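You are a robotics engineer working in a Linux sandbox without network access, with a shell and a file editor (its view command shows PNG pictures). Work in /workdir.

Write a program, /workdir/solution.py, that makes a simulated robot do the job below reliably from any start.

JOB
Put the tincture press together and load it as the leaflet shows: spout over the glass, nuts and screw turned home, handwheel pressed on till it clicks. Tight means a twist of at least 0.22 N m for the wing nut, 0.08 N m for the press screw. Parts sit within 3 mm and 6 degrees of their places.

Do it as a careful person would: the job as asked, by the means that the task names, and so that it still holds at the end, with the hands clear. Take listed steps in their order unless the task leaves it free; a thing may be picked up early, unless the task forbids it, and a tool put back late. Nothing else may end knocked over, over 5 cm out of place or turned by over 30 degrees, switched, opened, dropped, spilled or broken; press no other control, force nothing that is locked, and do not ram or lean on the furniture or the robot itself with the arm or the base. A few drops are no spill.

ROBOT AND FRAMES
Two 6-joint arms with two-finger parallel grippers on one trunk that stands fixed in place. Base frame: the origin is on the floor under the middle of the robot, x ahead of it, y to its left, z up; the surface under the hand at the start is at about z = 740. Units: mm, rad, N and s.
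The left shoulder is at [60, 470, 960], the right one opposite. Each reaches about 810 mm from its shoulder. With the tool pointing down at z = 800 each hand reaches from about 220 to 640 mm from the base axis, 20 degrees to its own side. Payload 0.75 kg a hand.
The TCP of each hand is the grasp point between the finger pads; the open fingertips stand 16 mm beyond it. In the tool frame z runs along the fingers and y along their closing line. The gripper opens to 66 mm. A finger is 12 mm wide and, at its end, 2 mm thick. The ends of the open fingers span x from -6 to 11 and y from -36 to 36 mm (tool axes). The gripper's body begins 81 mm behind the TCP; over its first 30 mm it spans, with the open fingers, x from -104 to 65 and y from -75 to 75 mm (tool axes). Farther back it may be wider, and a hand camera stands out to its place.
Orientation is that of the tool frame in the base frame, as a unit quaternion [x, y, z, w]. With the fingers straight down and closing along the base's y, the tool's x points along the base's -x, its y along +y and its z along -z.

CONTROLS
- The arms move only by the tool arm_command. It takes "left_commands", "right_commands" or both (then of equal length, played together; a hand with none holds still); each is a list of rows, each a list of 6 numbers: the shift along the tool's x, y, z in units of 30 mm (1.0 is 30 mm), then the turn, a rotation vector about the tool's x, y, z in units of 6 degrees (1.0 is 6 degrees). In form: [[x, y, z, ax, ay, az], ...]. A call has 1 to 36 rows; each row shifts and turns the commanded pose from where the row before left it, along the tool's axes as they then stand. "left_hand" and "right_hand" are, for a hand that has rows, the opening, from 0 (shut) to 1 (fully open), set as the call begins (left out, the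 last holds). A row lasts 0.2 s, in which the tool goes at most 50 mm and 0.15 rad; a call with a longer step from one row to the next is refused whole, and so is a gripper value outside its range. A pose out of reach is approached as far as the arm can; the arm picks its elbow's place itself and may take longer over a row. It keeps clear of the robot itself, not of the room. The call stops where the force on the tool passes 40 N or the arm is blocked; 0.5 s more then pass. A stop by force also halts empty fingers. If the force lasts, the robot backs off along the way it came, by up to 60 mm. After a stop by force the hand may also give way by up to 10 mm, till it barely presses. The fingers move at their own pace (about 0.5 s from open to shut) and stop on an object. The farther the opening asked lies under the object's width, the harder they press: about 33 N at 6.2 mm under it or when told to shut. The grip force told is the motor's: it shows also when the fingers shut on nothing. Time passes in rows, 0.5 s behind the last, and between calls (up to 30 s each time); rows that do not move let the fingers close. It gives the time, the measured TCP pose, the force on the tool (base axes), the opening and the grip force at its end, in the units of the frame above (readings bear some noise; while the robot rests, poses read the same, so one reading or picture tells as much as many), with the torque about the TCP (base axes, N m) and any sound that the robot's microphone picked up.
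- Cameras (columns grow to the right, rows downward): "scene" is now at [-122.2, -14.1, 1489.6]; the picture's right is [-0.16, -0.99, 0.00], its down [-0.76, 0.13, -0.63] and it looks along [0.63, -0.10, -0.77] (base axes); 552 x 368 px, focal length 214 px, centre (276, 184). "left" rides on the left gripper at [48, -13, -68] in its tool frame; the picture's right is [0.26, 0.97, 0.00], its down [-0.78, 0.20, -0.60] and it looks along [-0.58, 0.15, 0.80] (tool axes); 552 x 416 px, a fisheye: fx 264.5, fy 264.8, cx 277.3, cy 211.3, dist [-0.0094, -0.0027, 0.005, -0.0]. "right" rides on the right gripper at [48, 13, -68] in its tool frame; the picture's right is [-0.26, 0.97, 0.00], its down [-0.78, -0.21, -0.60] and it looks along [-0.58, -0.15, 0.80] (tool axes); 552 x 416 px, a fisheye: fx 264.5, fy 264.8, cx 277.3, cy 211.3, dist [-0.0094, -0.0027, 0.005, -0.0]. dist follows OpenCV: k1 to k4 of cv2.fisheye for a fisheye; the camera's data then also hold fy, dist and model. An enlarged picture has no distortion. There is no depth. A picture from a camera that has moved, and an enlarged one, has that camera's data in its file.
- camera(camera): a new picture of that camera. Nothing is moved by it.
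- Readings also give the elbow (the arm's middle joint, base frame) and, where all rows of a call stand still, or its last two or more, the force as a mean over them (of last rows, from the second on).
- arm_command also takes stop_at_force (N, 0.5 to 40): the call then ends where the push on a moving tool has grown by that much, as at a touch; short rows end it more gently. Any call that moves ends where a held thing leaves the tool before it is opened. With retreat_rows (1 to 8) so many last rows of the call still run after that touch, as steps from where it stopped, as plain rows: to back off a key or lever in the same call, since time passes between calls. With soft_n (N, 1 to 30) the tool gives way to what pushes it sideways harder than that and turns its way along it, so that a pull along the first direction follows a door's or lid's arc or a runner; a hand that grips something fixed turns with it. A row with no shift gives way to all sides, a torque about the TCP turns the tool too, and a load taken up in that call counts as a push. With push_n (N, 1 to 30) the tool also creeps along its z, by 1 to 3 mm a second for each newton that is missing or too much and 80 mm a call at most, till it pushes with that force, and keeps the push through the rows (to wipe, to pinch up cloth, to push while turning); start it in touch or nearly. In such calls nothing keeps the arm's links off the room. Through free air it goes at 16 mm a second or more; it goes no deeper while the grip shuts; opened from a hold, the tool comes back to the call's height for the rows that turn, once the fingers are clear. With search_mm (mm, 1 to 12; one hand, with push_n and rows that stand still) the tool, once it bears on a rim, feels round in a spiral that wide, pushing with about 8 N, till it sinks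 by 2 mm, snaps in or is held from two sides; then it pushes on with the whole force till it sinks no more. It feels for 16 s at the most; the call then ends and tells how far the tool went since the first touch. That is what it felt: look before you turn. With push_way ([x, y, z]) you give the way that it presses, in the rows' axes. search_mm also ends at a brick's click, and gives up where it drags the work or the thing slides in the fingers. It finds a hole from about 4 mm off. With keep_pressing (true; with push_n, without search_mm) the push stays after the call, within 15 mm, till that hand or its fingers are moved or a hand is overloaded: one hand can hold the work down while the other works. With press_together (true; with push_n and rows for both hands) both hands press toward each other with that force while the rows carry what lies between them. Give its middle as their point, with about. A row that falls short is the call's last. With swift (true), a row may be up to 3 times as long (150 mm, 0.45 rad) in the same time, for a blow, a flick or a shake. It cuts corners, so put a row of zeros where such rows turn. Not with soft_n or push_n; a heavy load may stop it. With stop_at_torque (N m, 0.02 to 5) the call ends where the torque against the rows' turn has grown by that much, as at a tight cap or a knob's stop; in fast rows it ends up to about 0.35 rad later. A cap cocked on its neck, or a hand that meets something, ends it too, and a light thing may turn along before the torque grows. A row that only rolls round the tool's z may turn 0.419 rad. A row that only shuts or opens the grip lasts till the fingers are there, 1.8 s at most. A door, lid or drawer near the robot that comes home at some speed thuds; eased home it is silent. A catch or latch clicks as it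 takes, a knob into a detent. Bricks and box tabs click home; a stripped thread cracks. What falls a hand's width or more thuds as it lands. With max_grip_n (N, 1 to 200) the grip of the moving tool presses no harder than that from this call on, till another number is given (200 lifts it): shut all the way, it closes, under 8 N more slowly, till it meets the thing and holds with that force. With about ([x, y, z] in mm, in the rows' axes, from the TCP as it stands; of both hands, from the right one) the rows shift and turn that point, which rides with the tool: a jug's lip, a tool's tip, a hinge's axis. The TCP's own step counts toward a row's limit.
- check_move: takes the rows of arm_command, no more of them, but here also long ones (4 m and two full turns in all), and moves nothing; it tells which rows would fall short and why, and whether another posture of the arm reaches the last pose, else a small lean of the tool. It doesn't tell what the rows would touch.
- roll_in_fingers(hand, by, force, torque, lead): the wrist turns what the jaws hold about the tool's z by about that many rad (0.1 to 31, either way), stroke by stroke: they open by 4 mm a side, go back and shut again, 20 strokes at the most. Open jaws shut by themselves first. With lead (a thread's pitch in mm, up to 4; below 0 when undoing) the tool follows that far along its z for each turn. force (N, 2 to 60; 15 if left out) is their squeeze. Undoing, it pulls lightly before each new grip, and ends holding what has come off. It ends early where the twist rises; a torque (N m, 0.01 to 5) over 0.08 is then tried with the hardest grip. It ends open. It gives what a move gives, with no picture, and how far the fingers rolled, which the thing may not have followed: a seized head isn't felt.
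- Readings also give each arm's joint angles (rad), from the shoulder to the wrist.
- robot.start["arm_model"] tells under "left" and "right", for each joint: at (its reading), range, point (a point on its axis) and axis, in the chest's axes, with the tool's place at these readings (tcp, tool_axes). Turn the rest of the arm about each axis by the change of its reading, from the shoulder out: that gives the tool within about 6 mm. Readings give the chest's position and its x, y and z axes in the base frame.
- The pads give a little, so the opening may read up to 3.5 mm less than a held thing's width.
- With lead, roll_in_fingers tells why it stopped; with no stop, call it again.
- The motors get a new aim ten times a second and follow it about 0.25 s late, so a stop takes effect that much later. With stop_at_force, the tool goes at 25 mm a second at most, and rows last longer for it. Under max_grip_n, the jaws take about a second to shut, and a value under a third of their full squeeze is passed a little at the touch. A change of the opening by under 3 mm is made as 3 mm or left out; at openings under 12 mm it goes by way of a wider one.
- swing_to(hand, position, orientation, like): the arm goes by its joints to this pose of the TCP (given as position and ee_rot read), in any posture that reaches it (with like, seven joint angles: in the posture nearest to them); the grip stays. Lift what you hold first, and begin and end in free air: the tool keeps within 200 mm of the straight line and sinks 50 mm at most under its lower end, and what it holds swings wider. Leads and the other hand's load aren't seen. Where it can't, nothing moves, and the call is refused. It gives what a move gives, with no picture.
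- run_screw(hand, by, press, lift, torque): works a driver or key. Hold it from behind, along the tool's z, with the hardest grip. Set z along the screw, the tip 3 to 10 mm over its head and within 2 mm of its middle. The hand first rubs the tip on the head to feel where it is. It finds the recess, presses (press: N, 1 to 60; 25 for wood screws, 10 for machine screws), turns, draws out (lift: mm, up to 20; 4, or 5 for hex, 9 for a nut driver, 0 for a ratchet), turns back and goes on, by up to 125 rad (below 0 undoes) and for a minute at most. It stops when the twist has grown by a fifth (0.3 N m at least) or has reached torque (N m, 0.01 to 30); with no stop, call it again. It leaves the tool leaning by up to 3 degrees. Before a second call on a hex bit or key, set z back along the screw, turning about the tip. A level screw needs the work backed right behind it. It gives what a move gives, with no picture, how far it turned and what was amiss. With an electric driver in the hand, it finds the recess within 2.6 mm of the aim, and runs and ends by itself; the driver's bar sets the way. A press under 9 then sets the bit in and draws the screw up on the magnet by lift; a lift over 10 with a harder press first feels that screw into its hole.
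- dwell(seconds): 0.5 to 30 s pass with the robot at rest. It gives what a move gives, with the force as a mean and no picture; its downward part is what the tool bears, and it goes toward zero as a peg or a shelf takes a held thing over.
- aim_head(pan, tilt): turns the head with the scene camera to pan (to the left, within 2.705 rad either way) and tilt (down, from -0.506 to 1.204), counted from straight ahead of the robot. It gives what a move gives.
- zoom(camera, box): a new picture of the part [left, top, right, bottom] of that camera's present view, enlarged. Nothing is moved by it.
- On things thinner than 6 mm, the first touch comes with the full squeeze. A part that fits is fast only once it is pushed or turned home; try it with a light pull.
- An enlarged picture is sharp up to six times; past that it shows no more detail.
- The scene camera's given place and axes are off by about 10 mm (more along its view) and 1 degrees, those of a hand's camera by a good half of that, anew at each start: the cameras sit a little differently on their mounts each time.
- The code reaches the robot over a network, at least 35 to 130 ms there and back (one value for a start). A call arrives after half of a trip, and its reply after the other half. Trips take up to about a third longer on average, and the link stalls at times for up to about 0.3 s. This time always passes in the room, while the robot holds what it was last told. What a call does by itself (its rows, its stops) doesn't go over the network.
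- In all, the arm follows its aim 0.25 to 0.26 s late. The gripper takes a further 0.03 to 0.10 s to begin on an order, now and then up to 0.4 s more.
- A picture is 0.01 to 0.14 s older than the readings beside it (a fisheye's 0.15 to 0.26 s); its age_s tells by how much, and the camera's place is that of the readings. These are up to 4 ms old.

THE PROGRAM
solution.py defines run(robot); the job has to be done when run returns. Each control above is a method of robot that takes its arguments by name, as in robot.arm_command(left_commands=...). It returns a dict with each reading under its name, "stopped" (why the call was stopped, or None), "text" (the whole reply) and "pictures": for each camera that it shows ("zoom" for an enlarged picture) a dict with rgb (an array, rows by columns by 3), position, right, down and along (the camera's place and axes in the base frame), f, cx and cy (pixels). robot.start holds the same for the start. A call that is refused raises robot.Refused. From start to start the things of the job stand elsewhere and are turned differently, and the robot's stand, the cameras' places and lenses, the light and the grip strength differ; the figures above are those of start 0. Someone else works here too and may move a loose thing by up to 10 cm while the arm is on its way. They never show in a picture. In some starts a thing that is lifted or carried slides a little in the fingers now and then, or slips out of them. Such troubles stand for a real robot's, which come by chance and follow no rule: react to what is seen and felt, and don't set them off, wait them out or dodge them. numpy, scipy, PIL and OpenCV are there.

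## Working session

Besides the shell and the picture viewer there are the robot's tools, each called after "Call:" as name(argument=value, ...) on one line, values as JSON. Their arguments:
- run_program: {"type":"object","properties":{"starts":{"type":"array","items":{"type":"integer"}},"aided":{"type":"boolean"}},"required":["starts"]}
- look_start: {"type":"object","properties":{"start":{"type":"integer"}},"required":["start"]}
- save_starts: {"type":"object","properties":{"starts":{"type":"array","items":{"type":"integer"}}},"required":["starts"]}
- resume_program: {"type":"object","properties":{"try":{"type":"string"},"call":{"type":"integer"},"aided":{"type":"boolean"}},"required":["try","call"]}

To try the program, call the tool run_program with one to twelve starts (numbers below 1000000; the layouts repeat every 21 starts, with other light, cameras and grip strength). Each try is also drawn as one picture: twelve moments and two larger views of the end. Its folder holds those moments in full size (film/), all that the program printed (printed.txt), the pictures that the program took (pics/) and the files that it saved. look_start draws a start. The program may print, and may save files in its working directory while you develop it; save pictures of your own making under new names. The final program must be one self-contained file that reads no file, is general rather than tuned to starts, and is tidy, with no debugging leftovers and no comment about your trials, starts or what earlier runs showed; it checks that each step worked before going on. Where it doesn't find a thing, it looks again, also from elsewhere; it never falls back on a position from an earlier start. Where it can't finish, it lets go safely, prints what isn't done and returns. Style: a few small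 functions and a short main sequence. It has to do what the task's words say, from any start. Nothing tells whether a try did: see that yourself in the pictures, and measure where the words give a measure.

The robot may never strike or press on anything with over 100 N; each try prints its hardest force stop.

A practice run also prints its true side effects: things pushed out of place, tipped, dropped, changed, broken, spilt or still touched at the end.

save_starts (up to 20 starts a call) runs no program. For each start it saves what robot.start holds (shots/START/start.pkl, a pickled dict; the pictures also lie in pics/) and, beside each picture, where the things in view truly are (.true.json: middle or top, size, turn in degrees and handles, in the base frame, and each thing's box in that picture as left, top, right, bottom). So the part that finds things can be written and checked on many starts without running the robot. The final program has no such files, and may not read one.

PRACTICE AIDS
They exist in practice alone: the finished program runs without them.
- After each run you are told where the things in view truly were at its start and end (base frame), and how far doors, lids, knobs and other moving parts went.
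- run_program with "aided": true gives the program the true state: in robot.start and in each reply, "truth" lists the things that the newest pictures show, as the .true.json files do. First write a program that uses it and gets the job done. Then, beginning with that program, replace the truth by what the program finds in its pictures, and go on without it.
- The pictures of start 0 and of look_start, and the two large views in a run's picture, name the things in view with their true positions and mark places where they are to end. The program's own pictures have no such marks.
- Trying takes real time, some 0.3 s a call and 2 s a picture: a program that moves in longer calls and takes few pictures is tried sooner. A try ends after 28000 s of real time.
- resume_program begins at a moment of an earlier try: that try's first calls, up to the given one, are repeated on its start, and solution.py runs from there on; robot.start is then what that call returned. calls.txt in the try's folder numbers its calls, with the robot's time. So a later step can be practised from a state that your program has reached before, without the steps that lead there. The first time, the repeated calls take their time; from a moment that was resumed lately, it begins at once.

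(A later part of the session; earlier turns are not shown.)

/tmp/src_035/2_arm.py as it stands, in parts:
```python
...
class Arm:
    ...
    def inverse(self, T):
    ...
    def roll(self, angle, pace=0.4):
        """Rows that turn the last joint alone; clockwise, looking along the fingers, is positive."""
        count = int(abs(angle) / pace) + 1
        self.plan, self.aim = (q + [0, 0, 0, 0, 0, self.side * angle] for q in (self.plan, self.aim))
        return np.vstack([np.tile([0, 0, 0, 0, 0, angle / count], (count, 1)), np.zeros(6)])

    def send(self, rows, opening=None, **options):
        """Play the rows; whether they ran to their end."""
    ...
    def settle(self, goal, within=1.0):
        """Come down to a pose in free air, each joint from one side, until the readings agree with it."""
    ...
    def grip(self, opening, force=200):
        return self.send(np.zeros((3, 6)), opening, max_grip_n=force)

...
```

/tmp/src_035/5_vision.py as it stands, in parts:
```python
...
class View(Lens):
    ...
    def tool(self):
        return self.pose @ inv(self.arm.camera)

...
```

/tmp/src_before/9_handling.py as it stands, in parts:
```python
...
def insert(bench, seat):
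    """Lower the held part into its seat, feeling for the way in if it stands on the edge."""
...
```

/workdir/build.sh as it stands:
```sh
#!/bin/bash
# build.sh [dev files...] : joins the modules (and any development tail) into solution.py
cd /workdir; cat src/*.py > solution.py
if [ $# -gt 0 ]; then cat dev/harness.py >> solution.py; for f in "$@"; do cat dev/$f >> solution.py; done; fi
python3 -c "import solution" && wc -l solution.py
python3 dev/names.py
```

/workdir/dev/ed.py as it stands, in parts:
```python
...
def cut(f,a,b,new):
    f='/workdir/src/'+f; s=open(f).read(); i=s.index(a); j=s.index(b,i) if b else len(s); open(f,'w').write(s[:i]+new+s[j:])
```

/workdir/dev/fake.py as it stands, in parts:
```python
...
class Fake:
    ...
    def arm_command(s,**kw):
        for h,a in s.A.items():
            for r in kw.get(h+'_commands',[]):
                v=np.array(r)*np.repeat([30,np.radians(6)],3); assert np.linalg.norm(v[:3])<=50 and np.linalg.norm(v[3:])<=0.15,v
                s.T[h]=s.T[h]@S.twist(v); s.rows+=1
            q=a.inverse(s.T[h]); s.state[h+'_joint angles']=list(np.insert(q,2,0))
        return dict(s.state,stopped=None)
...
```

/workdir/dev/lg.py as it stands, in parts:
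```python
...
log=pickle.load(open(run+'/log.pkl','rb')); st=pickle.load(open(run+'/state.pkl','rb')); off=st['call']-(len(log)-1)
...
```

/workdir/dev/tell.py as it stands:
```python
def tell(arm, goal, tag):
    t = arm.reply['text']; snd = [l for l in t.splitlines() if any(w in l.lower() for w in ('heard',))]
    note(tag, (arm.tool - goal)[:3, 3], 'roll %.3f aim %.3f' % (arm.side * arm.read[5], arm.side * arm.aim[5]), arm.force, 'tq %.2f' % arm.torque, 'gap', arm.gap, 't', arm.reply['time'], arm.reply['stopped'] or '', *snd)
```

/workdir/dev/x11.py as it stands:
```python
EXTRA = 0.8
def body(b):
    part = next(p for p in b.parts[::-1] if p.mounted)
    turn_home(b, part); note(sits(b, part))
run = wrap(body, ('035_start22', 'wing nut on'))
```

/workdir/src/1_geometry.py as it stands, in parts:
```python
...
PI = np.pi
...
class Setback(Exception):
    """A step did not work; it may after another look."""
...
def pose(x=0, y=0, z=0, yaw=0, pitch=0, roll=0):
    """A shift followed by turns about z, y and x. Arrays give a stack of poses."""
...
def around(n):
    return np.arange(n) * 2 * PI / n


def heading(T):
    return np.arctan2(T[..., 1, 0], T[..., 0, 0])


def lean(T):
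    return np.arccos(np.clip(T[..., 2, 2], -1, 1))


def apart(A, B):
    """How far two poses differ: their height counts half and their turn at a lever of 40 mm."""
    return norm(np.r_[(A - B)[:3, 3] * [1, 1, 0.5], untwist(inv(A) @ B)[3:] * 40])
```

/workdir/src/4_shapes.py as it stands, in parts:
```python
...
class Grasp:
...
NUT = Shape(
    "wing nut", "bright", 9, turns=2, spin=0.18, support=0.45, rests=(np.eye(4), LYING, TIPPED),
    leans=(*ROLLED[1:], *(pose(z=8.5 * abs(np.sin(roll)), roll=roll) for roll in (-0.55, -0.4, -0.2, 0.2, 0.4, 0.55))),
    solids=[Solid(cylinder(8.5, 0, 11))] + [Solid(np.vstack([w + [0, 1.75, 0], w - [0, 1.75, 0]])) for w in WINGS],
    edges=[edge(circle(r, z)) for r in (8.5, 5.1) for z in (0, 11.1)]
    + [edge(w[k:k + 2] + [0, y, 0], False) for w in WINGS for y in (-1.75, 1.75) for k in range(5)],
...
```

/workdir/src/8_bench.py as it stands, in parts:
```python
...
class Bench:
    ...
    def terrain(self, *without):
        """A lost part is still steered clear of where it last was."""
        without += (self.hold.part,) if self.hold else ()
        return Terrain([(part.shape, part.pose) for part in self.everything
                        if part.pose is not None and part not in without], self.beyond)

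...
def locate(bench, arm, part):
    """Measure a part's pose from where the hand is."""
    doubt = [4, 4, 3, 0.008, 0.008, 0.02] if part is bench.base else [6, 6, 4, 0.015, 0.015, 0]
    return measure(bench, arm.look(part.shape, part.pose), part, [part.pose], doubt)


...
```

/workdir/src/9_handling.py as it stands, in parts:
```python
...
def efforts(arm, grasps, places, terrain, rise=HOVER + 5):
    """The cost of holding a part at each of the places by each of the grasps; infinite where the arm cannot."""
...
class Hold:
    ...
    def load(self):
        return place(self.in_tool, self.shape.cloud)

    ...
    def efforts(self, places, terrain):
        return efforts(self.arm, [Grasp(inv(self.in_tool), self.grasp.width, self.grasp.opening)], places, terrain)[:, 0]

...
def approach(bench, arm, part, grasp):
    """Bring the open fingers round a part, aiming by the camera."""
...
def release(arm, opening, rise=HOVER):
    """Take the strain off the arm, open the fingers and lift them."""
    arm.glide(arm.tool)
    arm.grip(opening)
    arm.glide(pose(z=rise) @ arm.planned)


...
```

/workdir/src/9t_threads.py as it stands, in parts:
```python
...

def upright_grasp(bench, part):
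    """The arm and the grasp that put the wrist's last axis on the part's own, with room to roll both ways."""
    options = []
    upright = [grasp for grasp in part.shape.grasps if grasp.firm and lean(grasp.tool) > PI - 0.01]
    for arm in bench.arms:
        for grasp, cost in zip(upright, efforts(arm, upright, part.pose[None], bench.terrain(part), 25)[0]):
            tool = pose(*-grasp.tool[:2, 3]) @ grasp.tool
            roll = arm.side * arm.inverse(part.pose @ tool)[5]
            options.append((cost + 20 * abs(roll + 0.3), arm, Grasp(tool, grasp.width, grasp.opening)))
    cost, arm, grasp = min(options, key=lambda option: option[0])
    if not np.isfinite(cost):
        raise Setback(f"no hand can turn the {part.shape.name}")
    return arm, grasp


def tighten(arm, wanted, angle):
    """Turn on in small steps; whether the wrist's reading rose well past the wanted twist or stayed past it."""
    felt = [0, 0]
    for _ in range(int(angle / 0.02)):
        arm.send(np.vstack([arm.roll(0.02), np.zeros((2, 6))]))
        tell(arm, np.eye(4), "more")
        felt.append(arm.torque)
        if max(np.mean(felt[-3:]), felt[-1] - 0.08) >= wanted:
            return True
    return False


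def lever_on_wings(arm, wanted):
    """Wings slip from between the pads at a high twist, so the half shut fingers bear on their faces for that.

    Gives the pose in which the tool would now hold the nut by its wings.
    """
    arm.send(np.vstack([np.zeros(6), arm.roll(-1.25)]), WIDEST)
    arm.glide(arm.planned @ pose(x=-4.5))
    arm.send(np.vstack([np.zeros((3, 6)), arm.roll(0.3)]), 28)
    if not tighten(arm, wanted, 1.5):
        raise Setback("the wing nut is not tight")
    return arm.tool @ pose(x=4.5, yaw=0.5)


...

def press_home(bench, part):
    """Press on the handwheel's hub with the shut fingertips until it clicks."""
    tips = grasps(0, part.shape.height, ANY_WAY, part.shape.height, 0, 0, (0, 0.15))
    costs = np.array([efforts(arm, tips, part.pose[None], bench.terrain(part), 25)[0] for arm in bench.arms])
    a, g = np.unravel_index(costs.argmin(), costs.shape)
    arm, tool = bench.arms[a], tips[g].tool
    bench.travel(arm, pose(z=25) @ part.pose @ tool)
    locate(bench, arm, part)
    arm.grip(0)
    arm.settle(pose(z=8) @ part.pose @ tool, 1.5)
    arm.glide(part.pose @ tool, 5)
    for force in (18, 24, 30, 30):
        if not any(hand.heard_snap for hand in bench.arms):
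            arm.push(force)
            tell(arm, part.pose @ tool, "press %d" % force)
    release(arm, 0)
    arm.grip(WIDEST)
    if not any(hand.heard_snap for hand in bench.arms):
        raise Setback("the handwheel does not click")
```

Call:
resume_program(try="035_start22", call=564)

```text
start 22: the program ran to its end; ended at 1699 s after 130 calls; force stops 0; side effects: press nut1 is still touched; picture: runs/037_start22/film.png
truly, at the start (base frame, mm): tincture press base middle [414.0, 46.0, 844.0], turned 14.0 degrees; dram glass middle [250.0, 37.0, 762.0], turned 69.0 degrees; spouted drip pan middle [472.0, 264.0, 749.0], turned 76.0 degrees; grooved drain disc middle [254.0, 373.0, 745.0], turned 108.0 degrees; perforated sleeve middle [469.0, 432.0, 772.0], turned -27.0 degrees; muslin herb bundle middle [236.0, 159.0, 760.0], turned -46.0 degrees; black press plate middle [233.0, -46.0, 757.0], turned 90.0 degrees; green crossbar middle [416.0, -110.0, 751.0], turned -3.0 degrees; wing nut middle [422.0, -377.0, 748.0], turned -97.0 degrees; wing nut middle [356.0, -332.0, 748.0], turned -26.0 degrees; press screw middle [441.0, -221.0, 803.0], turned -105.0 degrees; red handwheel middle [263.0, -190.0, 750.0], turned 160.0 degrees; press screw holder middle [441.0, -221.0, 760.0], turned -105.0 degrees; tincture press leaflet middle [693.0, 343.0, 873.0], turned -90.0 degrees
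truly, at the end (base frame, mm): tincture press base middle [318.0, 20.0, 844.0], turned 13.0 degrees; dram glass middle [331.0, -37.0, 770.0], turned 52.0 degrees; spouted drip pan middle [316.0, 28.0, 805.0], turned 12.0 degrees; grooved drain disc middle [312.0, 46.0, 805.0], turned 90.0 degrees; perforated sleeve middle [312.0, 47.0, 832.0], turned 36.0 degrees; muslin herb bundle middle [311.0, 45.0, 830.0], turned -37.0 degrees; black press plate middle [313.0, 47.0, 867.0], turned -89.0 degrees; green crossbar middle [311.0, 45.0, 926.0], turned 13.0 degrees; wing nut middle [239.0, 29.0, 942.0], turned -73.0 degrees; wing nut middle [385.0, 62.0, 942.0], turned 105.0 degrees; press screw middle [441.0, -221.0, 803.0], turned -105.0 degrees; red handwheel middle [263.0, -190.0, 750.0], turned 160.0 degrees; press screw holder middle [441.0, -221.0, 760.0], turned -105.0 degrees
<run_path>.Setback: the wing nut is not tight
real 296 0 setbacks 178 MB
```

```bash
cd /workdir; grep -E "^[0-9]+ (turn 1[01]|more)" runs/037_start22/notes.txt | sed 's/  */ /g; s/ t [0-9.]*//' | cut -c1-110 | awk 'NR<8 || (NR>24 && NR<52) || NR%6==0 || /heard/'
```

```text
608 turn 10 [0.6 2.3 1.6] roll 1.993 aim 1.996 [ 1.4 -1.7 3.4] tq 0.15 gap 38.9 
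612 turn 11 [ 1.5 2.8 -0.3] roll 1.620 aim 1.612 [ 5.5 -6.6 5.1] tq -0.26 gap 38.9 stopped in row 24 (left han
613 more [387.9 63.6 951.5] roll 1.618 aim 1.632 [ 5.5 -7.5 4.7] tq 0.17 gap 38.9 
614 more [387.9 63.6 952.5] roll 1.642 aim 1.652 [ 2.7 -4.6 1.7] tq 0.19 gap 38.9 
615 more [387.1 62.9 952.5] roll 1.656 aim 1.672 [-1.9 2. 0.5] tq 0.24 gap 38.9 
616 more [387.1 62.9 952.5] roll 1.679 aim 1.692 [ 2.2 -4. 2. ] tq 0.28 gap 38.9 
620 more [388.9 59. 949.8] roll 0.752 aim 0.755 [-1.6 3.7 -0.1] tq 0.08 gap 27.8 
625 more [387.9 58.7 950. ] roll 0.848 aim 0.855 [-2.5 2.1 -0.1] tq 0.08 gap 27.8 
631 more [387.8 57.8 950.9] roll 0.970 aim 0.975 [-1.8 2.7 0.6] tq 0.10 gap 27.8 
637 more [386.7 58.6 948.3] roll 1.079 aim 1.095 [-2.9 2.2 0.6] tq 0.31 gap 28.4 
638 more [385.9 57.2 948.3] roll 1.105 aim 1.115 [ 1.7 -2.5 1.5] tq 0.16 gap 28.4 
639 more [386.2 57.4 948.3] roll 1.126 aim 1.135 [-3.2 1.8 -1.9] tq 0.23 gap 28.7 
640 more [385.7 56.5 948.9] roll 1.141 aim 1.155 [-4.4 5. -3.4] tq 0.22 gap 29.0 
641 more [385.4 56.8 948.9] roll 1.166 aim 1.175 [-4.2 4.9 -1.9] tq 0.31 gap 29.3 
642 more [385.4 56.8 948.9] roll 1.178 aim 1.195 [-5.1 4.6 -3.2] tq 0.30 gap 29.3 
643 more [385.7 56.5 948.9] roll 1.201 aim 1.215 [ 2.7 -4.2 3.7] tq 0.33 gap 29.3 
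644 more [385.4 56.8 948.9] roll 1.223 aim 1.235 [-5.8 5.8 -5. ] tq 0.33 gap 29.3 
645 more [385. 56.4 948.9] roll 1.239 aim 1.255 [-1.2 -0.3 0.8] tq 0.35 gap 29.3 
646 more [385. 56.4 948.9] roll 1.262 aim 1.275 [-1. -1. 2.5] tq 0.41 gap 29.3 
647 more [385.4 56.8 948.9] roll 1.281 aim 1.295 [ 2.4 -7.2 4.4] tq 0.46 gap 29.3 
648 more [384.9 56.9 948.3] roll 1.304 aim 1.315 [ 3.1 -6.4 5.6] tq 0.48 gap 29.3 
649 more [384.9 56.9 948.3] roll 1.319 aim 1.335 [ 2.5 -4. 4.3] tq 0.48 gap 29.3 
650 more [384.3 56.7 948.3] roll 1.337 aim 1.355 [-4.5 4.7 -2.7] tq 0.48 gap 29.6 
651 more [384.3 56.7 948.3] roll 1.356 aim 1.375 [-0.7 -1.2 2.7] tq 0.48 gap 29.6 
652 more [384.3 56.7 949.4] roll 1.375 aim 1.395 [-1.5 -0.6 1.8] tq 0.53 gap 29.6 
653 more [384.2 56.6 949.4] roll 1.403 aim 1.415 [-1.6 0.6 -0.1] tq 0.29 gap 29.9 
654 more [384.1 56.7 948.2] roll 1.426 aim 1.435 [ 1.9 -4. 3.3] tq 0.27 gap 29.9 
655 more [383.7 56.5 948.2] roll 1.445 aim 1.455 [-3.7 2.5 -0.6] tq 0.29 gap 29.9 
656 more [382.6 54.6 947.9] roll 1.466 aim 1.475 [ 2.1 -5.1 3.6] tq 0.19 gap 29.0 
657 more [382.4 54.8 948.8] roll 1.491 aim 1.495 [-1.1 -1.4 1.6] tq 0.12 gap 29.0 
658 more [381.8 54.4 948.8] roll 1.503 aim 1.515 [-2.5 -1.1 1.9] tq 0.25 gap 29.3 
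659 more [381.8 54.4 948.8] roll 1.524 aim 1.535 [-2.3 -0.4 2.6] tq 0.23 gap 29.3 
660 more [381.2 54.4 948.3] roll 1.545 aim 1.555 [-1.7 -1.3 2. ] tq 0.28 gap 29.6 
661 more [381.2 54.4 948.3] roll 1.562 aim 1.575 [ 0.3 -3.2 2.2] tq 0.28 gap 29.3 
662 more [380.8 53.2 948.2] roll 1.590 aim 1.595 [ 0.2 -5.2 2.9] tq 0.12 gap 28.1 
663 more [380.5 52.9 948.2] roll 1.613 aim 1.615 [-0.6 -2.7 1. ] tq 0.12 gap 28.1 
664 more [380.6 52.8 947.6] roll 1.628 aim 1.635 [-1.9 0. -2.5] tq 0.10 gap 27.8 
667 more [378.7 51.8 947.3] roll 1.688 aim 1.695 [-3.6 -0.2 -0.8] tq 0.15 gap 27.8 
673 more [376.7 51.9 946.7] roll 1.810 aim 1.815 [-6.6 3.4 -2.2] tq 0.13 gap 27.8 
679 more [374.5 51.4 947.3] roll 1.920 aim 1.935 [-7.2 3.5 -0.9] tq 0.30 gap 28.4 
685 more [371.8 51. 947.8] roll 2.047 aim 2.055 [-9.4 4.3 1.4] tq 0.37 gap 28.7 
691 more [368.8 50. 947.2] roll 2.166 aim 2.175 [-8.5 2.4 1.9] tq 0.31 gap 28.7 
```

```bash
cd /workdir; cat dev/lg.py; python3 - <<'E'
import pickle,numpy as np
np.set_printoptions(precision=4,suppress=True,linewidth=200)
L=pickle.load(open('runs/037_start22/log.pkl','rb'))
for i,(n,kw,o) in enumerate(L):
    c=i+564
    if c in (612,613,616,617,618,619,620,621,622,623,624,625,631,637,664,673,691):
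        print(c,{k:(v if 'commands' not in k else (len(v),np.sum(v,0))) for k,v in kw.items()},np.array(o['left_joint angles']),o['left_position'])
print(L[640-564][2]['text'])
E
```

```text
# lg.py run from to : the calls in between
from data import *
run='/workdir/runs/'+sys.argv[1]
log=pickle.load(open(run+'/log.pkl','rb')); st=pickle.load(open(run+'/state.pkl','rb')); off=st['call']-(len(log)-1)
for i,(n,kw,o) in enumerate(log):
    if int(sys.argv[2])<=i+off<=int(sys.argv[3]) and n not in('zoom','camera','start'):
        h='left' if 'left_commands' in kw else 'right'; rows=np.array(kw.get(h+'_commands',[[0]*6]))
        heard=[l for l in o['text'].splitlines() if 'heard' in l]
        print(i+off,h[0],len(rows),'path %.0f'%(30*norm(rows[:,:3],axis=1).sum()),{k:v for k,v in kw.items() if 'commands' not in k} or '','t',o['time'],np.array(o[h+'_position']),np.array(o[h+'_force']),o[h+'_finger_gap'],np.array(o[h+'_joint angles'])[[0,1,3,4,5,6]] if os.environ.get('Q') else '',(o['stopped'] or '')[:int(os.environ.get('W',90))],*heard)
612 {'left_commands': (28, array([ 0.0001, -0.0002,  0.02  ,  0.    , -0.    , 30.0765])), 'stop_at_torque': 0.15, 'left_hand': 0.0} [ 0.904  0.613  0.     1.019 -0.021  1.499 -1.62 ] [386.2, 61.3, 953.1]
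613 {'left_commands': (4, array([0.   , 0.   , 0.   , 0.   , 0.   , 0.191]))} [ 0.904  0.613  0.     1.021 -0.021  1.497 -1.618] [386.2, 61.3, 953.1]
616 {'left_commands': (4, array([0.   , 0.   , 0.   , 0.   , 0.   , 0.191]))} [ 0.906  0.611  0.     1.021 -0.021  1.497 -1.679] [386.2, 61.3, 953.1]
617 {'left_commands': (6, array([  0.    ,   0.    ,   0.    ,   0.    ,   0.    , -11.9366])), 'left_hand': 1.0} [ 0.906  0.611  0.     1.021 -0.021  1.499 -0.449] [386.0, 61.4, 953.4]
618 {'left_commands': (4, array([-0.2139, -0.073 ,  0.1192,  0.0297,  0.0586,  0.0125]))} [ 0.906  0.634  0.     0.991 -0.021  1.513 -0.443] [387.6, 58.8, 950.3]
619 {'left_commands': (5, array([0.    , 0.    , 0.    , 0.    , 0.    , 2.8648])), 'left_hand': 0.42424242424242425} [ 0.908  0.634  0.     0.99  -0.021  1.517 -0.726] [386.9, 58.2, 950.8]
620 {'left_commands': (4, array([0.   , 0.   , 0.   , 0.   , 0.   , 0.191]))} [ 0.908  0.635  0.     0.988 -0.021  1.511 -0.752] [387.7, 57.4, 950.9]
621 {'left_commands': (4, array([0.   , 0.   , 0.   , 0.   , 0.   , 0.191]))} [ 0.908  0.635  0.     0.984 -0.019  1.52  -0.77 ] [386.8, 58.0, 951.6]
622 {'left_commands': (4, array([0.   , 0.   , 0.   , 0.   , 0.   , 0.191]))} [ 0.908  0.635  0.     0.984 -0.019  1.513 -0.791] [387.7, 56.9, 951.5]
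623 {'left_commands': (4, array([0.   , 0.   , 0.   , 0.   , 0.   , 0.191]))} [ 0.908  0.635  0.     0.984 -0.019  1.515 -0.808] [387.2, 57.1, 951.5]
624 {'left_commands': (4, array([0.   , 0.   , 0.   , 0.   , 0.   , 0.191]))} [ 0.909  0.637  0.     0.984 -0.019  1.522 -0.833] [386.4, 57.7, 951.2]
625 {'left_commands': (4, array([0.   , 0.   , 0.   , 0.   , 0.   , 0.191]))} [ 0.909  0.637  0.     0.984 -0.019  1.517 -0.848] [387.0, 56.8, 951.3]
631 {'left_commands': (4, array([0.   , 0.   , 0.   , 0.   , 0.   , 0.191]))} [ 0.911  0.637  0.     0.981 -0.021  1.517 -0.97 ] [386.6, 56.3, 951.3]
637 {'left_commands': (4, array([0.   , 0.   , 0.   , 0.   , 0.   , 0.191]))} [ 0.911  0.639  0.     0.986 -0.019  1.518 -1.079] [385.2, 56.4, 950.0]
664 {'left_commands': (4, array([0.   , 0.   , 0.   , 0.   , 0.   , 0.191]))} [ 0.925  0.642  0.     0.983 -0.014  1.517 -1.628] [378.8, 50.6, 948.6]
673 {'left_commands': (4, array([0.   , 0.   , 0.   , 0.   , 0.   , 0.191]))} [ 0.93   0.641  0.     0.988 -0.009  1.52  -1.81 ] [375.2, 49.8, 948.2]
691 {'left_commands': (4, array([0.   , 0.   , 0.   , 0.   , 0.   , 0.191]))} [ 0.942  0.639  0.     0.99  -0.003  1.534 -2.166] [367.6, 48.1, 948.3]
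time: 1626.1
left_position: [384.5, 55.1, 950.1]
left_ee_rot: [0.856, 0.516, 0.009, 0.0]
left_force: [-4.4, 5.0, -3.4]
left_mean force: [-4.73, 4.28, -3.11]
left_torque: [-0.1, -0.06, 0.22]
left_finger_gap: 29.0
left_grasp_force: 3.3
left_joint angles: [0.915, 0.639, 0.0, 0.984, -0.019, 1.515, -1.141]
left_elbow: [197.9, 291.0, 1165.2]
right_position: [279.6, -466.5, 1083.2]
right_ee_rot: [0.002, 1.0, 0.016, -0.002]
right_force: [-0.6, 0.2, -0.2]
right_mean force: [0.08, 0.11, 0.14]
right_torque: [-0.01, -0.01, -0.01]
right_finger_gap: 55.7
right_grasp_force: 0.1
right_joint angles: [-0.014, -0.456, 0.0, 1.936, 0.031, 1.667, -0.009]
right_elbow: [-18.2, -469.1, 1255.9]
left joints allow a turn about the tool's z of: [1.745, -4.189]
chest position: [-0.1, -0.2, 960.0]
chest axes: [[1.0, 0.0, 0.0], [0.0, 1.0, 0.0], [0.0, 0.0, 1.0]]
head pan, tilt: [0.091, 0.883]
```

```bash
cd /workdir; cat > solution.py <<'E'
import numpy as np
np.set_printoptions(precision=3,suppress=True,linewidth=200)
def run(robot):
    def cmd(rows,**k): return robot.arm_command(left_commands=(np.array(rows)/np.repeat([30,np.radians(6)],3)).tolist(),**k)
    def show(tag,o): print(tag,o['left_position'],np.array(o['left_joint angles'])[[0,1,3,4,5,6]])
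    Z=[0]*6
    o=cmd([[-8,0,8,0,0,0]]*12+[Z]); show('start',o)
    for tag,rows in (('zeros',[Z]*4),('0.02',[[0,0,0,0,0,.02]]+[Z]*3),('-0.02',[[0,0,0,0,0,-.02]]+[Z]*3),('0.035',[[0,0,0,0,0,.035]]+[Z]*3),('-0.035',[[0,0,0,0,0,-.035]]+[Z]*3),('0.02 alone',[[0,0,0,0,0,.02]]),('-0.01',[[0,0,0,0,0,-.01]]+[Z]*3)):
        for k in range(30): o=cmd(rows)
        show(tag,o)
E
```

```text
(no output)
```

Call:
run_program(starts=[22], aided=true)

```text
start 22: the program ran to its end; ended at 268 s after 211 calls; force stops 0; side effects: none; picture: runs/038_start22/film.png
truly, at the start (base frame, mm): tincture press base middle [414.0, 46.0, 844.0], turned 14.0 degrees; dram glass middle [250.0, 37.0, 762.0], turned 69.0 degrees; spouted drip pan middle [472.0, 264.0, 749.0], turned 76.0 degrees; grooved drain disc middle [254.0, 373.0, 745.0], turned 108.0 degrees; perforated sleeve middle [469.0, 432.0, 772.0], turned -27.0 degrees; muslin herb bundle middle [236.0, 159.0, 760.0], turned -46.0 degrees; black press plate middle [233.0, -46.0, 757.0], turned 90.0 degrees; green crossbar middle [416.0, -110.0, 751.0], turned -3.0 degrees; wing nut middle [422.0, -377.0, 748.0], turned -97.0 degrees; wing nut middle [356.0, -332.0, 748.0], turned -26.0 degrees; press screw middle [441.0, -221.0, 803.0], turned -105.0 degrees; red handwheel middle [263.0, -190.0, 750.0], turned 160.0 degrees; press screw holder middle [441.0, -221.0, 760.0], turned -105.0 degrees; tincture press leaflet middle [693.0, 343.0, 873.0], turned -90.0 degrees
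truly, at the end (base frame, mm): tincture press base middle [414.0, 46.0, 844.0], turned 14.0 degrees; dram glass middle [250.0, 37.0, 762.0], turned 69.0 degrees; spouted drip pan middle [472.0, 264.0, 749.0], turned 76.0 degrees; grooved drain disc middle [254.0, 373.0, 745.0], turned 108.0 degrees; perforated sleeve middle [469.0, 432.0, 772.0], turned -27.0 degrees; muslin herb bundle middle [236.0, 159.0, 760.0], turned -46.0 degrees; black press plate middle [233.0, -46.0, 757.0], turned 90.0 degrees; green crossbar middle [416.0, -110.0, 751.0], turned -3.0 degrees; wing nut middle [422.0, -377.0, 748.0], turned -97.0 degrees; wing nut middle [356.0, -332.0, 748.0], turned -26.0 degrees; press screw middle [441.0, -221.0, 803.0], turned -105.0 degrees; red handwheel middle [263.0, -190.0, 750.0], turned 160.0 degrees; press screw holder middle [441.0, -221.0, 760.0], turned -105.0 degrees; tincture press leaflet middle [693.0, 343.0, 873.0], turned -90.0 degrees
start [442.1, 228.8, 957.7] [0.562 0.365 1.414 0.002 1.386 0.559]
zeros [445.5, 229.1, 957.9] [0.559 0.372 1.401 0.002 1.388 0.557]
0.02 [445.8, 228.4, 957.0] [ 0.559  0.377  1.395  0.002  1.393 -0.042]
-0.02 [445.2, 228.0, 956.8] [0.559 0.379 1.396 0.003 1.395 0.553]
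0.035 [445.7, 228.3, 956.6] [ 0.559  0.379  1.395  0.002  1.393 -0.492]
-0.035 [445.6, 228.1, 956.0] [0.559 0.379 1.396 0.003 1.391 0.555]
0.02 alone [446.0, 227.9, 956.6] [ 0.559  0.379  1.395  0.002  1.391 -0.038]
-0.01 [445.2, 228.3, 956.5] [0.559 0.379 1.395 0.002 1.396 0.25 ]
```

```bash
cd /workdir; grep -h -E "^[0-9]+ (pull|slid) " runs/035_start22/notes.txt runs/035_start27/notes.txt | cut -c1-120 | head -14; cd dev; python3 - <<'E'
from data import *
L=pickle.load(open('../runs/037_start22/log.pkl','rb'))
import re
for i,(n,kw,o) in enumerate(L):
    c=i+564
    if c>=617 and c%3==0 and n=='arm_command': print(c,np.array(o['left_position']),np.array(o['left_mean force']) if 'left_mean force' in o else '',np.array(o['left_torque']),o['left_grasp_force'])
print([k for k in L[-1][2]])
E
```

```text
133 pull 0.0 off 0.0 [-0.1  0.2 -0.1] [-1.3 -6.1  2.2]
135 pull 11.0 off 7.0 [15.  -2.2  0.8] [12.6 19.4 -6. ]
137 pull 22.0 off 11.0 [30.4 -8.8  0.5] [15.6 17.8 -6.3]
139 pull 33.0 off 12.0 [ 46.9 -16.1   1.3] [19.1 14.7 -6.8]
141 pull 49.0 off 9.0 [ 57.5 -21.5   0.6] [18.2  6.2 -3. ]
143 pull 76.0 off -5.0 [ 52.7 -17.4   1. ] [16.2  8.  -3. ]
145 pull 102.0 off -9.0 [47.3 -9.5  0.9] [17.2 14.5 -4.1]
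146 slid 102.0 of 102.0 13.6 [17.2 14.5 -4.1] [47.3 -9.5  0.9] None
173 pull 0.0 off -0.0 [-0.5 -1.4 -0.7] [ 1.2 -4.   4.1]
175 pull 23.0 off 2.0 [-0.1 -4.2 -1.6] [ 14.9 -18.   -5.2]
177 pull 49.0 off 4.0 [-3.2 -7.1 -1.1] [ 13.8 -18.4  -6.1]
179 pull 73.0 off 3.0 [-4.8 -9.2 -0.7] [ 10.8 -17.8  -5.9]
181 pull 98.0 off -1.0 [-4.8 -8.5 -1.6] [  8.8 -16.4  -5.8]
183 pull 120.0 off -2.0 [-2.9 -6.8 -1.7] [  9.8 -15.4  -6.5]
618 [387.6  58.8 950.3]  [-0.03 -0.1  -0.06] 0.1
621 [386.8  58.  951.6] [-6.72  8.82 -2.24] [-0.03 -0.07  0.05] 0.0
624 [386.4  57.7 951.2] [-5.5   7.43 -1.96] [-0.06 -0.11  0.07] 0.0
627 [386.5  57.5 951.5] [-5.82  7.83 -2.38] [-0.09 -0.01  0.09] 0.1
630 [386.5  56.8 951.3] [-1.52  1.56  0.24] [-0.05 -0.05  0.05] 0.0
633 [385.1  56.8 950. ] [-1.9   2.84 -0.34] [-0.05 -0.07  0.03] 0.2
636 [385.2  56.5 950. ] [-2.45  2.39 -0.02] [0.04 0.01 0.29] 2.1
639 [384.7  55.2 950. ] [-1.96  1.47 -1.3 ] [-0.09 -0.04  0.23] 3.1
642 [384.5  55.  950.2] [-4.34  4.3  -2.9 ] [-0.13 -0.12  0.3 ] 4.5
645 [384.2  54.9 950.1] [-1.71  0.18 -0.48] [ 0.15 -0.11  0.35] 5.6
648 [383.6  54.9 949.8] [ 3.17 -6.29  5.6 ] [ 0.18 -0.05  0.48] 5.4
651 [383.2  55.  949.8] [-0.61 -1.44  2.02] [ 0.08 -0.12  0.48] 5.1
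654 [382.4  54.4 949.8] [-4.87  3.64 -1.29] [0.14 0.09 0.27] 6.5
657 [381.1  52.9 949.2] [-5.39  3.72 -2.25] [0.11 0.1  0.12] 4.0
660 [380.   52.5 949.2] [-2.04 -0.44  2.08] [-0.03  0.01  0.28] 5.5
663 [379.2  51.1 949.1] [-0.26 -2.53  1.  ] [ 0.09 -0.01  0.12] 0.2
666 [377.9  50.3 948.7] [ 0.74 -4.67  1.95] [ 0.15 -0.01  0.13] 0.5
669 [377.   49.8 948.4] [-1.94 -2.11 -0.03] [0.09 0.07 0.18] 1.0
672 [376.   49.5 948.4] [-0.57 -5.69  3.03] [ 0.02 -0.07  0.17] 1.3
675 [374.4  49.6 948.2] [-5.36  0.97  0.48] [0.06 0.09 0.21] 2.2
678 [373.2  49.6 948.3] [-5.61  1.22  0.94] [0.09 0.09 0.28] 1.9
681 [372.1  49.2 948.5] [-9.59  6.16 -0.64] [-0.13 -0.06  0.3 ] 2.0
684 [370.3  49.3 948.3] [-6.54  0.68  1.87] [ 0.13 -0.05  0.36] 2.8
687 [369.1  49.  948.2] [-11.59   6.78   1.32] [-0.08 -0.18  0.4 ] 3.3
690 [367.9  48.2 948.3] [-7.5   1.17  3.12] [0.18 0.2  0.28] 3.1
693 [366.8  47.9 948.3] [-11.24   6.36   1.05] [-0.07 -0.01  0.34] 2.4
['stopped', 'text', 'time', 'left_position', 'left_ee_rot', 'left_force', 'left_mean force', 'left_torque', 'left_finger_gap', 'left_grasp_force', 'left_joint angles', 'left_elbow', 'right_position', 'right_ee_rot', 'right_force', 'right_mean force', 'right_torque', 'right_finger_gap', 'right_grasp_force', 'right_joint angles', 'right_elbow', "left joints allow a turn about the tool's z of", 'chest position', 'chest axes', 'head pan, tilt', 'pictures']
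```

```bash
cd /workdir && python3 - <<'E'
import sys; sys.path.insert(0,'dev')
from ed import *
cut('9t_threads.py','def upright_grasp(','def tighten(','''def take_upright(bench, arms, part, grasps):
    """Bring one of the hands straight down round a part, with room for its wrist to roll both ways."""
    grasps = [grasp for grasp in grasps if lean(grasp.tool) > PI - 0.01]
    tools = part.pose @ np.array([grasp.tool for grasp in grasps])
    costs = np.array([efforts(arm, grasps, part.pose[None], bench.terrain(part), 25)[0]
                      + 20 * abs(arm.side * arm.inverse(tools)[:, 5] + 0.3) for arm in arms])
    if not np.isfinite(costs.min()):
        raise Setback(f"no hand can turn the {part.shape.name}")
    a, g = np.unravel_index(costs.argmin(), costs.shape)
    approach(bench, arms[a], part, grasps[g])
    return arms[a], grasps[g]


def turned(part, arm, grasp):
    """The part's pose, turned about its axis to where the fingers have it."""
    return part.pose @ pose(yaw=heading(inv(part.pose) @ arm.tool @ inv(grasp.tool)))


''')
cut('9t_threads.py','def lever_on_wings(','def press_home','''def run_down(bench, arm, part, grasp):
    """Turn a part down its thread in half turns, following its lead, until it bears; gives the wrist's friction."""
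    friction = [0.1]
    for stroke in range(int(2 * part.drop / part.pitch) + 8):
        angle, to_go = max(2 - arm.side * arm.plan[5], 0.1), (part.pose - bench.base.pose @ part.seat)[2, 3]
        depth, share = np.clip(angle / (2 * PI) * part.pitch + (stroke == 0), 0, max(to_go, 0)), np.linspace(0, 1, 9)
        rows = arm.rows(arm.inverse(arm.planned @ pose(z=share * depth, yaw=share * angle)), turn=0.14)
        stopped = not arm.send(np.vstack([np.zeros(6), rows]), 0, stop_at_torque=0.15)
        tell(arm, bench.base.pose @ part.seat @ grasp.tool, "turn %d" % stroke)
        part.pose = pose(z=-depth) @ turned(part, arm, grasp)
        if stopped and tighten(arm, 0.15 + np.median(friction), 0.4):
            part.pose = pose(z=depth - to_go) @ turned(part, arm, grasp)
            return np.median(friction)
        if abs(arm.gap - grasp.width) > 5:
            part.lost = True
            raise Setback(f"the {part.shape.name} has slipped between the fingers")
        arm.send(np.vstack([np.zeros(6), arm.roll(-PI)]), grasp.opening)
        friction.append(abs(arm.torque))
        if apart(arm.tool, arm.planned) > 1.5:
            arm.settle(arm.planned)
    raise Setback(f"the {part.shape.name} does not come tight")


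def turn_home(bench, part):
    """Screw a part tight. A nut's wings slip between the pads at a high twist, so it is finished by its hub."""
    on_axis = [Grasp(pose(*-grasp.tool[:2, 3]) @ grasp.tool, grasp.width, grasp.opening)
               for grasp in part.shape.grasps if grasp.firm]
    arm, grasp = take_upright(bench, bench.arms, part, on_axis)
    friction = run_down(bench, arm, part, grasp)
    if part.shape is NUT:
        release(arm, grasp.opening)
        arm, grasp = take_upright(bench, [arm], part, grasps(0, 8, around(2), 2.5, 17, 40))
        arm.grip(0)
        tight = tighten(arm, part.twist + 0.13 + friction + EXTRA, 1.4)
        part.pose = turned(part, arm, grasp)
        if not tight:
            raise Setback("the wing nut is not tight")
    release(arm, grasp.opening)
    locate(bench, arm, bench.base)
    locate(bench, arm, part)


''')
E
./build.sh note.py tell.py x11.py
```

```text
1874 solution.py
```

Call:
resume_program(try="035_start22", call=564)

```text
start 22: the program ran to its end; ended at 1698 s after 130 calls; force stops 0; side effects: press nut1 is still touched; picture: runs/039_start22/film.png
truly, at the start (base frame, mm): tincture press base middle [414.0, 46.0, 844.0], turned 14.0 degrees; dram glass middle [250.0, 37.0, 762.0], turned 69.0 degrees; spouted drip pan middle [472.0, 264.0, 749.0], turned 76.0 degrees; grooved drain disc middle [254.0, 373.0, 745.0], turned 108.0 degrees; perforated sleeve middle [469.0, 432.0, 772.0], turned -27.0 degrees; muslin herb bundle middle [236.0, 159.0, 760.0], turned -46.0 degrees; black press plate middle [233.0, -46.0, 757.0], turned 90.0 degrees; green crossbar middle [416.0, -110.0, 751.0], turned -3.0 degrees; wing nut middle [422.0, -377.0, 748.0], turned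 -97.0 degrees; wing nut middle [356.0, -332.0, 748.0], turned -26.0 degrees; press screw middle [441.0, -221.0, 803.0], turned -105.0 degrees; red handwheel middle [263.0, -190.0, 750.0], turned 160.0 degrees; press screw holder middle [441.0, -221.0, 760.0], turned -105.0 degrees; tincture press leaflet middle [693.0, 343.0, 873.0], turned -90.0 degrees
truly, at the end (base frame, mm): tincture press base middle [318.0, 20.0, 844.0], turned 13.0 degrees; dram glass middle [331.0, -37.0, 770.0], turned 52.0 degrees; spouted drip pan middle [316.0, 28.0, 805.0], turned 12.0 degrees; perforated sleeve middle [312.0, 46.0, 832.0], turned 36.0 degrees; black press plate middle [313.0, 47.0, 867.0], turned -89.0 degrees; green crossbar middle [311.0, 45.0, 926.0], turned 13.0 degrees; wing nut middle [239.0, 29.0, 942.0], turned -73.0 degrees; wing nut middle [385.0, 62.0, 942.0], turned 84.0 degrees; press screw middle [441.0, -221.0, 803.0], turned -105.0 degrees; red handwheel middle [263.0, -190.0, 750.0], turned 160.0 degrees; press screw holder middle [441.0, -221.0, 760.0], turned -105.0 degrees; tincture press leaflet middle [693.0, 343.0, 873.0], turned -90.0 degrees
<run_path>.Setback: the wing nut is not tight
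real 312 0 setbacks 188 MB
```

```bash
cd /workdir; R=$(ls -d runs/*_start22 | tail -1); awk '/turn 10/{f=1} f' $R/notes.txt | sed 's/  */ /g; s/ t [0-9.]*//' | cut -c1-110 | awk 'NR<45 || NR%4==0 || /heard/ || !/more/'
```

```text
608 turn 10 [ 0.5 1.7 -2.5] roll 1.990 aim 1.996 [-4. 7.7 -0.3] tq 0.08 gap 38.9 
611 turn 11 [0.9 2.5 0.6] roll 1.627 aim 1.619 [ 5.9 -5.1 4.8] tq -0.24 gap 38.9 stopped in row 24 (left hand)
612 more [387.3 63.3 953. ] roll 1.627 aim 1.639 [ 5.4 -6.1 5.9] tq 0.17 gap 38.9 
613 more [387.3 63.3 953. ] roll 1.646 aim 1.659 [-2. 2.2 -0.9] tq 0.28 gap 38.9 
614 more [387.4 63.2 952.5] roll 1.667 aim 1.679 [ 0.1 0. -1.3] tq 0.24 gap 38.9 
620 measure wing nut left 0.63 [-0.9 0.4 2.2 -0.5 -0.3 2.5] 
622 measure wing nut left 0.62 [ 0.3 0. -0.1 -0.1 -0.1 -0. ] 
623 at [-0.7 0.2 -2.5 -0.3 -0.5 -0. ] [ 5.3 -5.2 1.6]
625 more [387.9 60.7 952.4] roll 0.068 aim 0.077 [-1.8 2.9 -0.2] tq 0.21 gap 15.7 
626 more [387.7 61. 952.4] roll 0.094 aim 0.097 [-4.9 6. 0.2] tq 0.18 gap 15.7 
627 more [387.5 60.6 952.5] roll 0.110 aim 0.117 [-4.1 6.1 -0.3] tq 0.16 gap 15.7 
628 more [387.5 61.2 952.5] roll 0.133 aim 0.137 [-4.7 6.1 0.2] tq 0.15 gap 15.7 
629 more [387. 60.2 953.1] roll 0.145 aim 0.157 [-0.6 0.1 -1.3] tq 0.19 gap 15.7 
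630 more [387.2 60.9 952.5] roll 0.169 aim 0.177 [ 2.5 -2.2 0.5] tq 0.19 gap 15.7 
631 more [387.5 61.2 952.5] roll 0.190 aim 0.197 [-0.6 0.3 0.9] tq 0.16 gap 15.7 
632 more [386.7 60.5 952.4] roll 0.204 aim 0.217 [ 6. -7. 5.4] tq 0.14 gap 15.7 
633 more [387.5 61.2 952.5] roll 0.232 aim 0.237 [-3.8 6.2 0. ] tq 0.11 gap 15.7 
634 more [386.7 60.5 952.4] roll 0.248 aim 0.257 [ 5.4 -6.8 4.7] tq 0.14 gap 15.7 
635 more [387. 60.8 952.4] roll 0.274 aim 0.277 [-0.1 0.6 0.4] tq 0.10 gap 15.7 
636 more [387.2 60.9 952.4] roll 0.295 aim 0.297 [-1.5 1.1 -0.3] tq 0.07 gap 15.4 
637 more [386.5 60.8 952.4] roll 0.311 aim 0.317 [0. 0.3 1. ] tq 0.10 gap 15.4 
638 more [386.7 60.5 952.4] roll 0.328 aim 0.337 [ 3.9 -4.7 3.9] tq 0.07 gap 15.4 
639 more [386.7 60.5 952.4] roll 0.349 aim 0.357 [-2.1 4.3 0.4] tq 0.04 gap 15.4 
640 more [386.5 60.8 952.5] roll 0.379 aim 0.377 [-4.8 6.2 0.2] tq 0.00 gap 15.1 
641 more [386.7 60.5 952.5] roll 0.389 aim 0.397 [ 2.8 -4.1 3.2] tq 0.03 gap 15.1 
642 more [386.7 60.5 953.1] roll 0.415 aim 0.417 [-3.9 5.3 -0.1] tq 0.02 gap 15.1 
643 more [386.9 60.9 952.1] roll 0.433 aim 0.437 [-2.7 3.1 -0.4] tq 0.09 gap 15.1 
644 more [386.3 60.4 952.1] roll 0.454 aim 0.457 [-1. 0.8 1.2] tq 0.10 gap 14.8 
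645 more [386.6 60.7 952.1] roll 0.468 aim 0.477 [-4.7 4.6 0.3] tq 0.13 gap 14.8 
646 more [386.6 60.7 952.1] roll 0.492 aim 0.497 [ 2.7 -3.6 1.9] tq 0.18 gap 14.8 
647 more [386.6 60.7 952.1] roll 0.506 aim 0.517 [ 2.9 -3.9 2.8] tq 0.20 gap 14.8 
648 more [386.5 60.8 952.4] roll 0.529 aim 0.537 [-5.9 6.5 0.2] tq 0.25 gap 14.8 
649 more [386.6 60.7 952.1] roll 0.553 aim 0.557 [ 4.4 -6.7 4.7] tq 0.26 gap 14.8 
650 more [386.4 60.9 953. ] roll 0.567 aim 0.577 [ 3.8 -7. 4.9] tq 0.30 gap 14.8 
651 more [386.4 60.9 951.9] roll 0.592 aim 0.597 [-3.4 3.8 0.2] tq 0.20 gap 14.8 
652 more [386.4 60.9 952.5] roll 0.602 aim 0.617 [-2.6 3.5 -0.1] tq 0.28 gap 14.8 
653 more [386.4 60.9 952.5] roll 0.621 aim 0.637 [-3.5 3.6 0.6] tq 0.29 gap 15.1 
654 more [386.5 60.8 952.4] roll 0.649 aim 0.657 [ 1.8 -2.9 2. ] tq 0.31 gap 15.1 
655 more [386.3 61. 952.1] roll 0.668 aim 0.677 [-0.2 -0.2 -0.1] tq 0.35 gap 15.1 
656 more [386.3 61. 952.1] roll 0.691 aim 0.697 [ 1.7 -1.9 2. ] tq 0.33 gap 15.1 
657 more [386.6 60.7 952.1] roll 0.703 aim 0.717 [ 0.9 -1.7 2.4] tq 0.27 gap 15.1 
658 more [386.3 60.4 953.1] roll 0.726 aim 0.737 [ 4.4 -7. 5.1] tq 0.29 gap 15.1 
659 more [386.3 61. 952.1] roll 0.747 aim 0.757 [-5.7 5.4 -0.3] tq 0.33 gap 15.1 
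660 more [386.3 60.4 952.1] roll 0.770 aim 0.777 [-1.5 2.8 -0.6] tq 0.29 gap 15.1 
664 more [385.3 59.9 952.4] roll 0.846 aim 0.857 [-4.9 5.8 0.2] tq 0.25 gap 15.4 
668 more [386. 60.7 953.1] roll 0.925 aim 0.937 [ 1.6 -2.4 1.3] tq 0.37 gap 15.7 
672 more [385.9 60.6 953.1] roll 1.004 aim 1.017 [ 0.9 -2.5 3.5] tq 0.43 gap 15.7 
676 more [385.6 60.3 953. ] roll 1.082 aim 1.097 [-8.4 8.9 0.2] tq 0.50 gap 15.7 
680 more [385. 60.4 952.4] roll 1.161 aim 1.177 [ 3.6 -4.8 4.8] tq 0.68 gap 15.9 
684 more [385.3 60.7 953.1] roll 1.232 aim 1.257 [-4.4 3.9 0.8] tq 0.71 gap 15.9 
688 more [384.7 60.8 952.5] roll 1.312 aim 1.337 [ 1.8 -4.6 5. ] tq 0.91 gap 15.9 
692 more [385. 61. 952.5] roll 1.388 aim 1.417 [-2.2 1.4 2.4] tq 0.88 gap 15.9 
Traceback (most recent call last):
 File "solution.py", line 1861, in run
 try: body(b)
 ~~~~^^^
 File "solution.py", line 1873, in body
 turn_home(b, part); note(sits(b, part))
 ~~~~~~~~~^^^^^^^^^
 File "solution.py", line 1711, in turn_home
 raise Setback("the wing nut is not tight")
<run_path>.Setback: the wing nut is not tight
```

```bash
cd /workdir; grep -h "measure wing nut" runs/035_start26/notes.txt | awk -F'[][]' 'NF>3' | sed 's/  */ /g' | cut -c1-110 | head -40; echo; cat runs/03[356]_*/notes.txt | grep "measure wing nut" | awk -F'[][]' 'NF>3' | awk '{print $6}' | sort -n | awk '{a[int($1*20)*5]++} END{for(k in a) print k,a[k]}' | sort -n | tr '\n' ';'
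```

```text
61 measure wing nut left 0.89 [ 3.9 0.7 -2.4 -0.3 -10.9 -0.6] [88.5 67.2 30.5 28.4 25.4]
72 measure wing nut right 0.78 [-0.5 5.7 0.6 -0.1 0.6 -0.6] [76. 29.5 28.4 27. 23.2]
110 measure wing nut right 0.63 [ 1.3 -1.9 1.9 0.2 -18.2 -177.7] [63.4 62.8 62.8 61.6 61. ]
418 measure wing nut right 0.80 [ 3.6 0.9 -2.2 -1.4 0.9 -18.4] [77.8 35.1 34.8 30.1 30.1]
432 measure wing nut right 0.00 [ -0. -7.9 11. -60.3 -81.8 -81.8] [0. 0. 0. 0. 0.]
438 measure wing nut right 0.27 [ -10.5 -9.4 10.3 -104.7 70.6 39.7] [25.7 25.1 24.6 23.8 23.5]
461 measure wing nut left 0.32 [ 14.4 4. 14.1 -3.4 -143. 38.1] [30.5 30.1 29.7 28.6 28.3]
463 measure wing nut left 0.41 [ -6.2 -3.5 0.8 -17.1 -127.7 36.5] [38.5 38.3 38.2 37.4 37.1]
465 measure wing nut left 0.45 [ -0.4 -6.9 13.7 -121.4 1.1 0.6] [45.2 44.5 44.3 43. 39.4]
475 measure wing nut left 0.26 [ -0.9 2.9 0.6 -0. 0.1 -178.5] [23.8 22.4 22.2 21.7 21.6]
481 measure wing nut left 0.36 [ 17.8 -14.7 -0.8 -0.1 0. -58.5] [32.3 32. 30.1 29.1 28.3]
483 measure wing nut left 0.29 [ 32.4 -9.9 5.6 -90.6 93.4 52.2] [28.9 28.3 25.6 25.4 25.3]
502 measure wing nut right 0.33 [ 15.8 3.3 15. -44.6 -129.1 44.8] [30.2 26.1 25. 24.6 24.2]
506 measure wing nut left 0.55 [ -23.9 -20. -11. -116.2 -40. -22.2] [51.1 48.3 46.5 46.2 46.2]
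522 measure wing nut left 0.46 [-22.8 24.2 3.6 -0.5 0.1 93.2] [41.1 38.2 37.1 36.9 36.7]

0 6;5 1;10 2;15 3;20 6;25 14;30 16;35 21;40 7;45 7;55 6;60 16;65 30;70 49;75 30;80 35;85 33;90 17;95 4;
```

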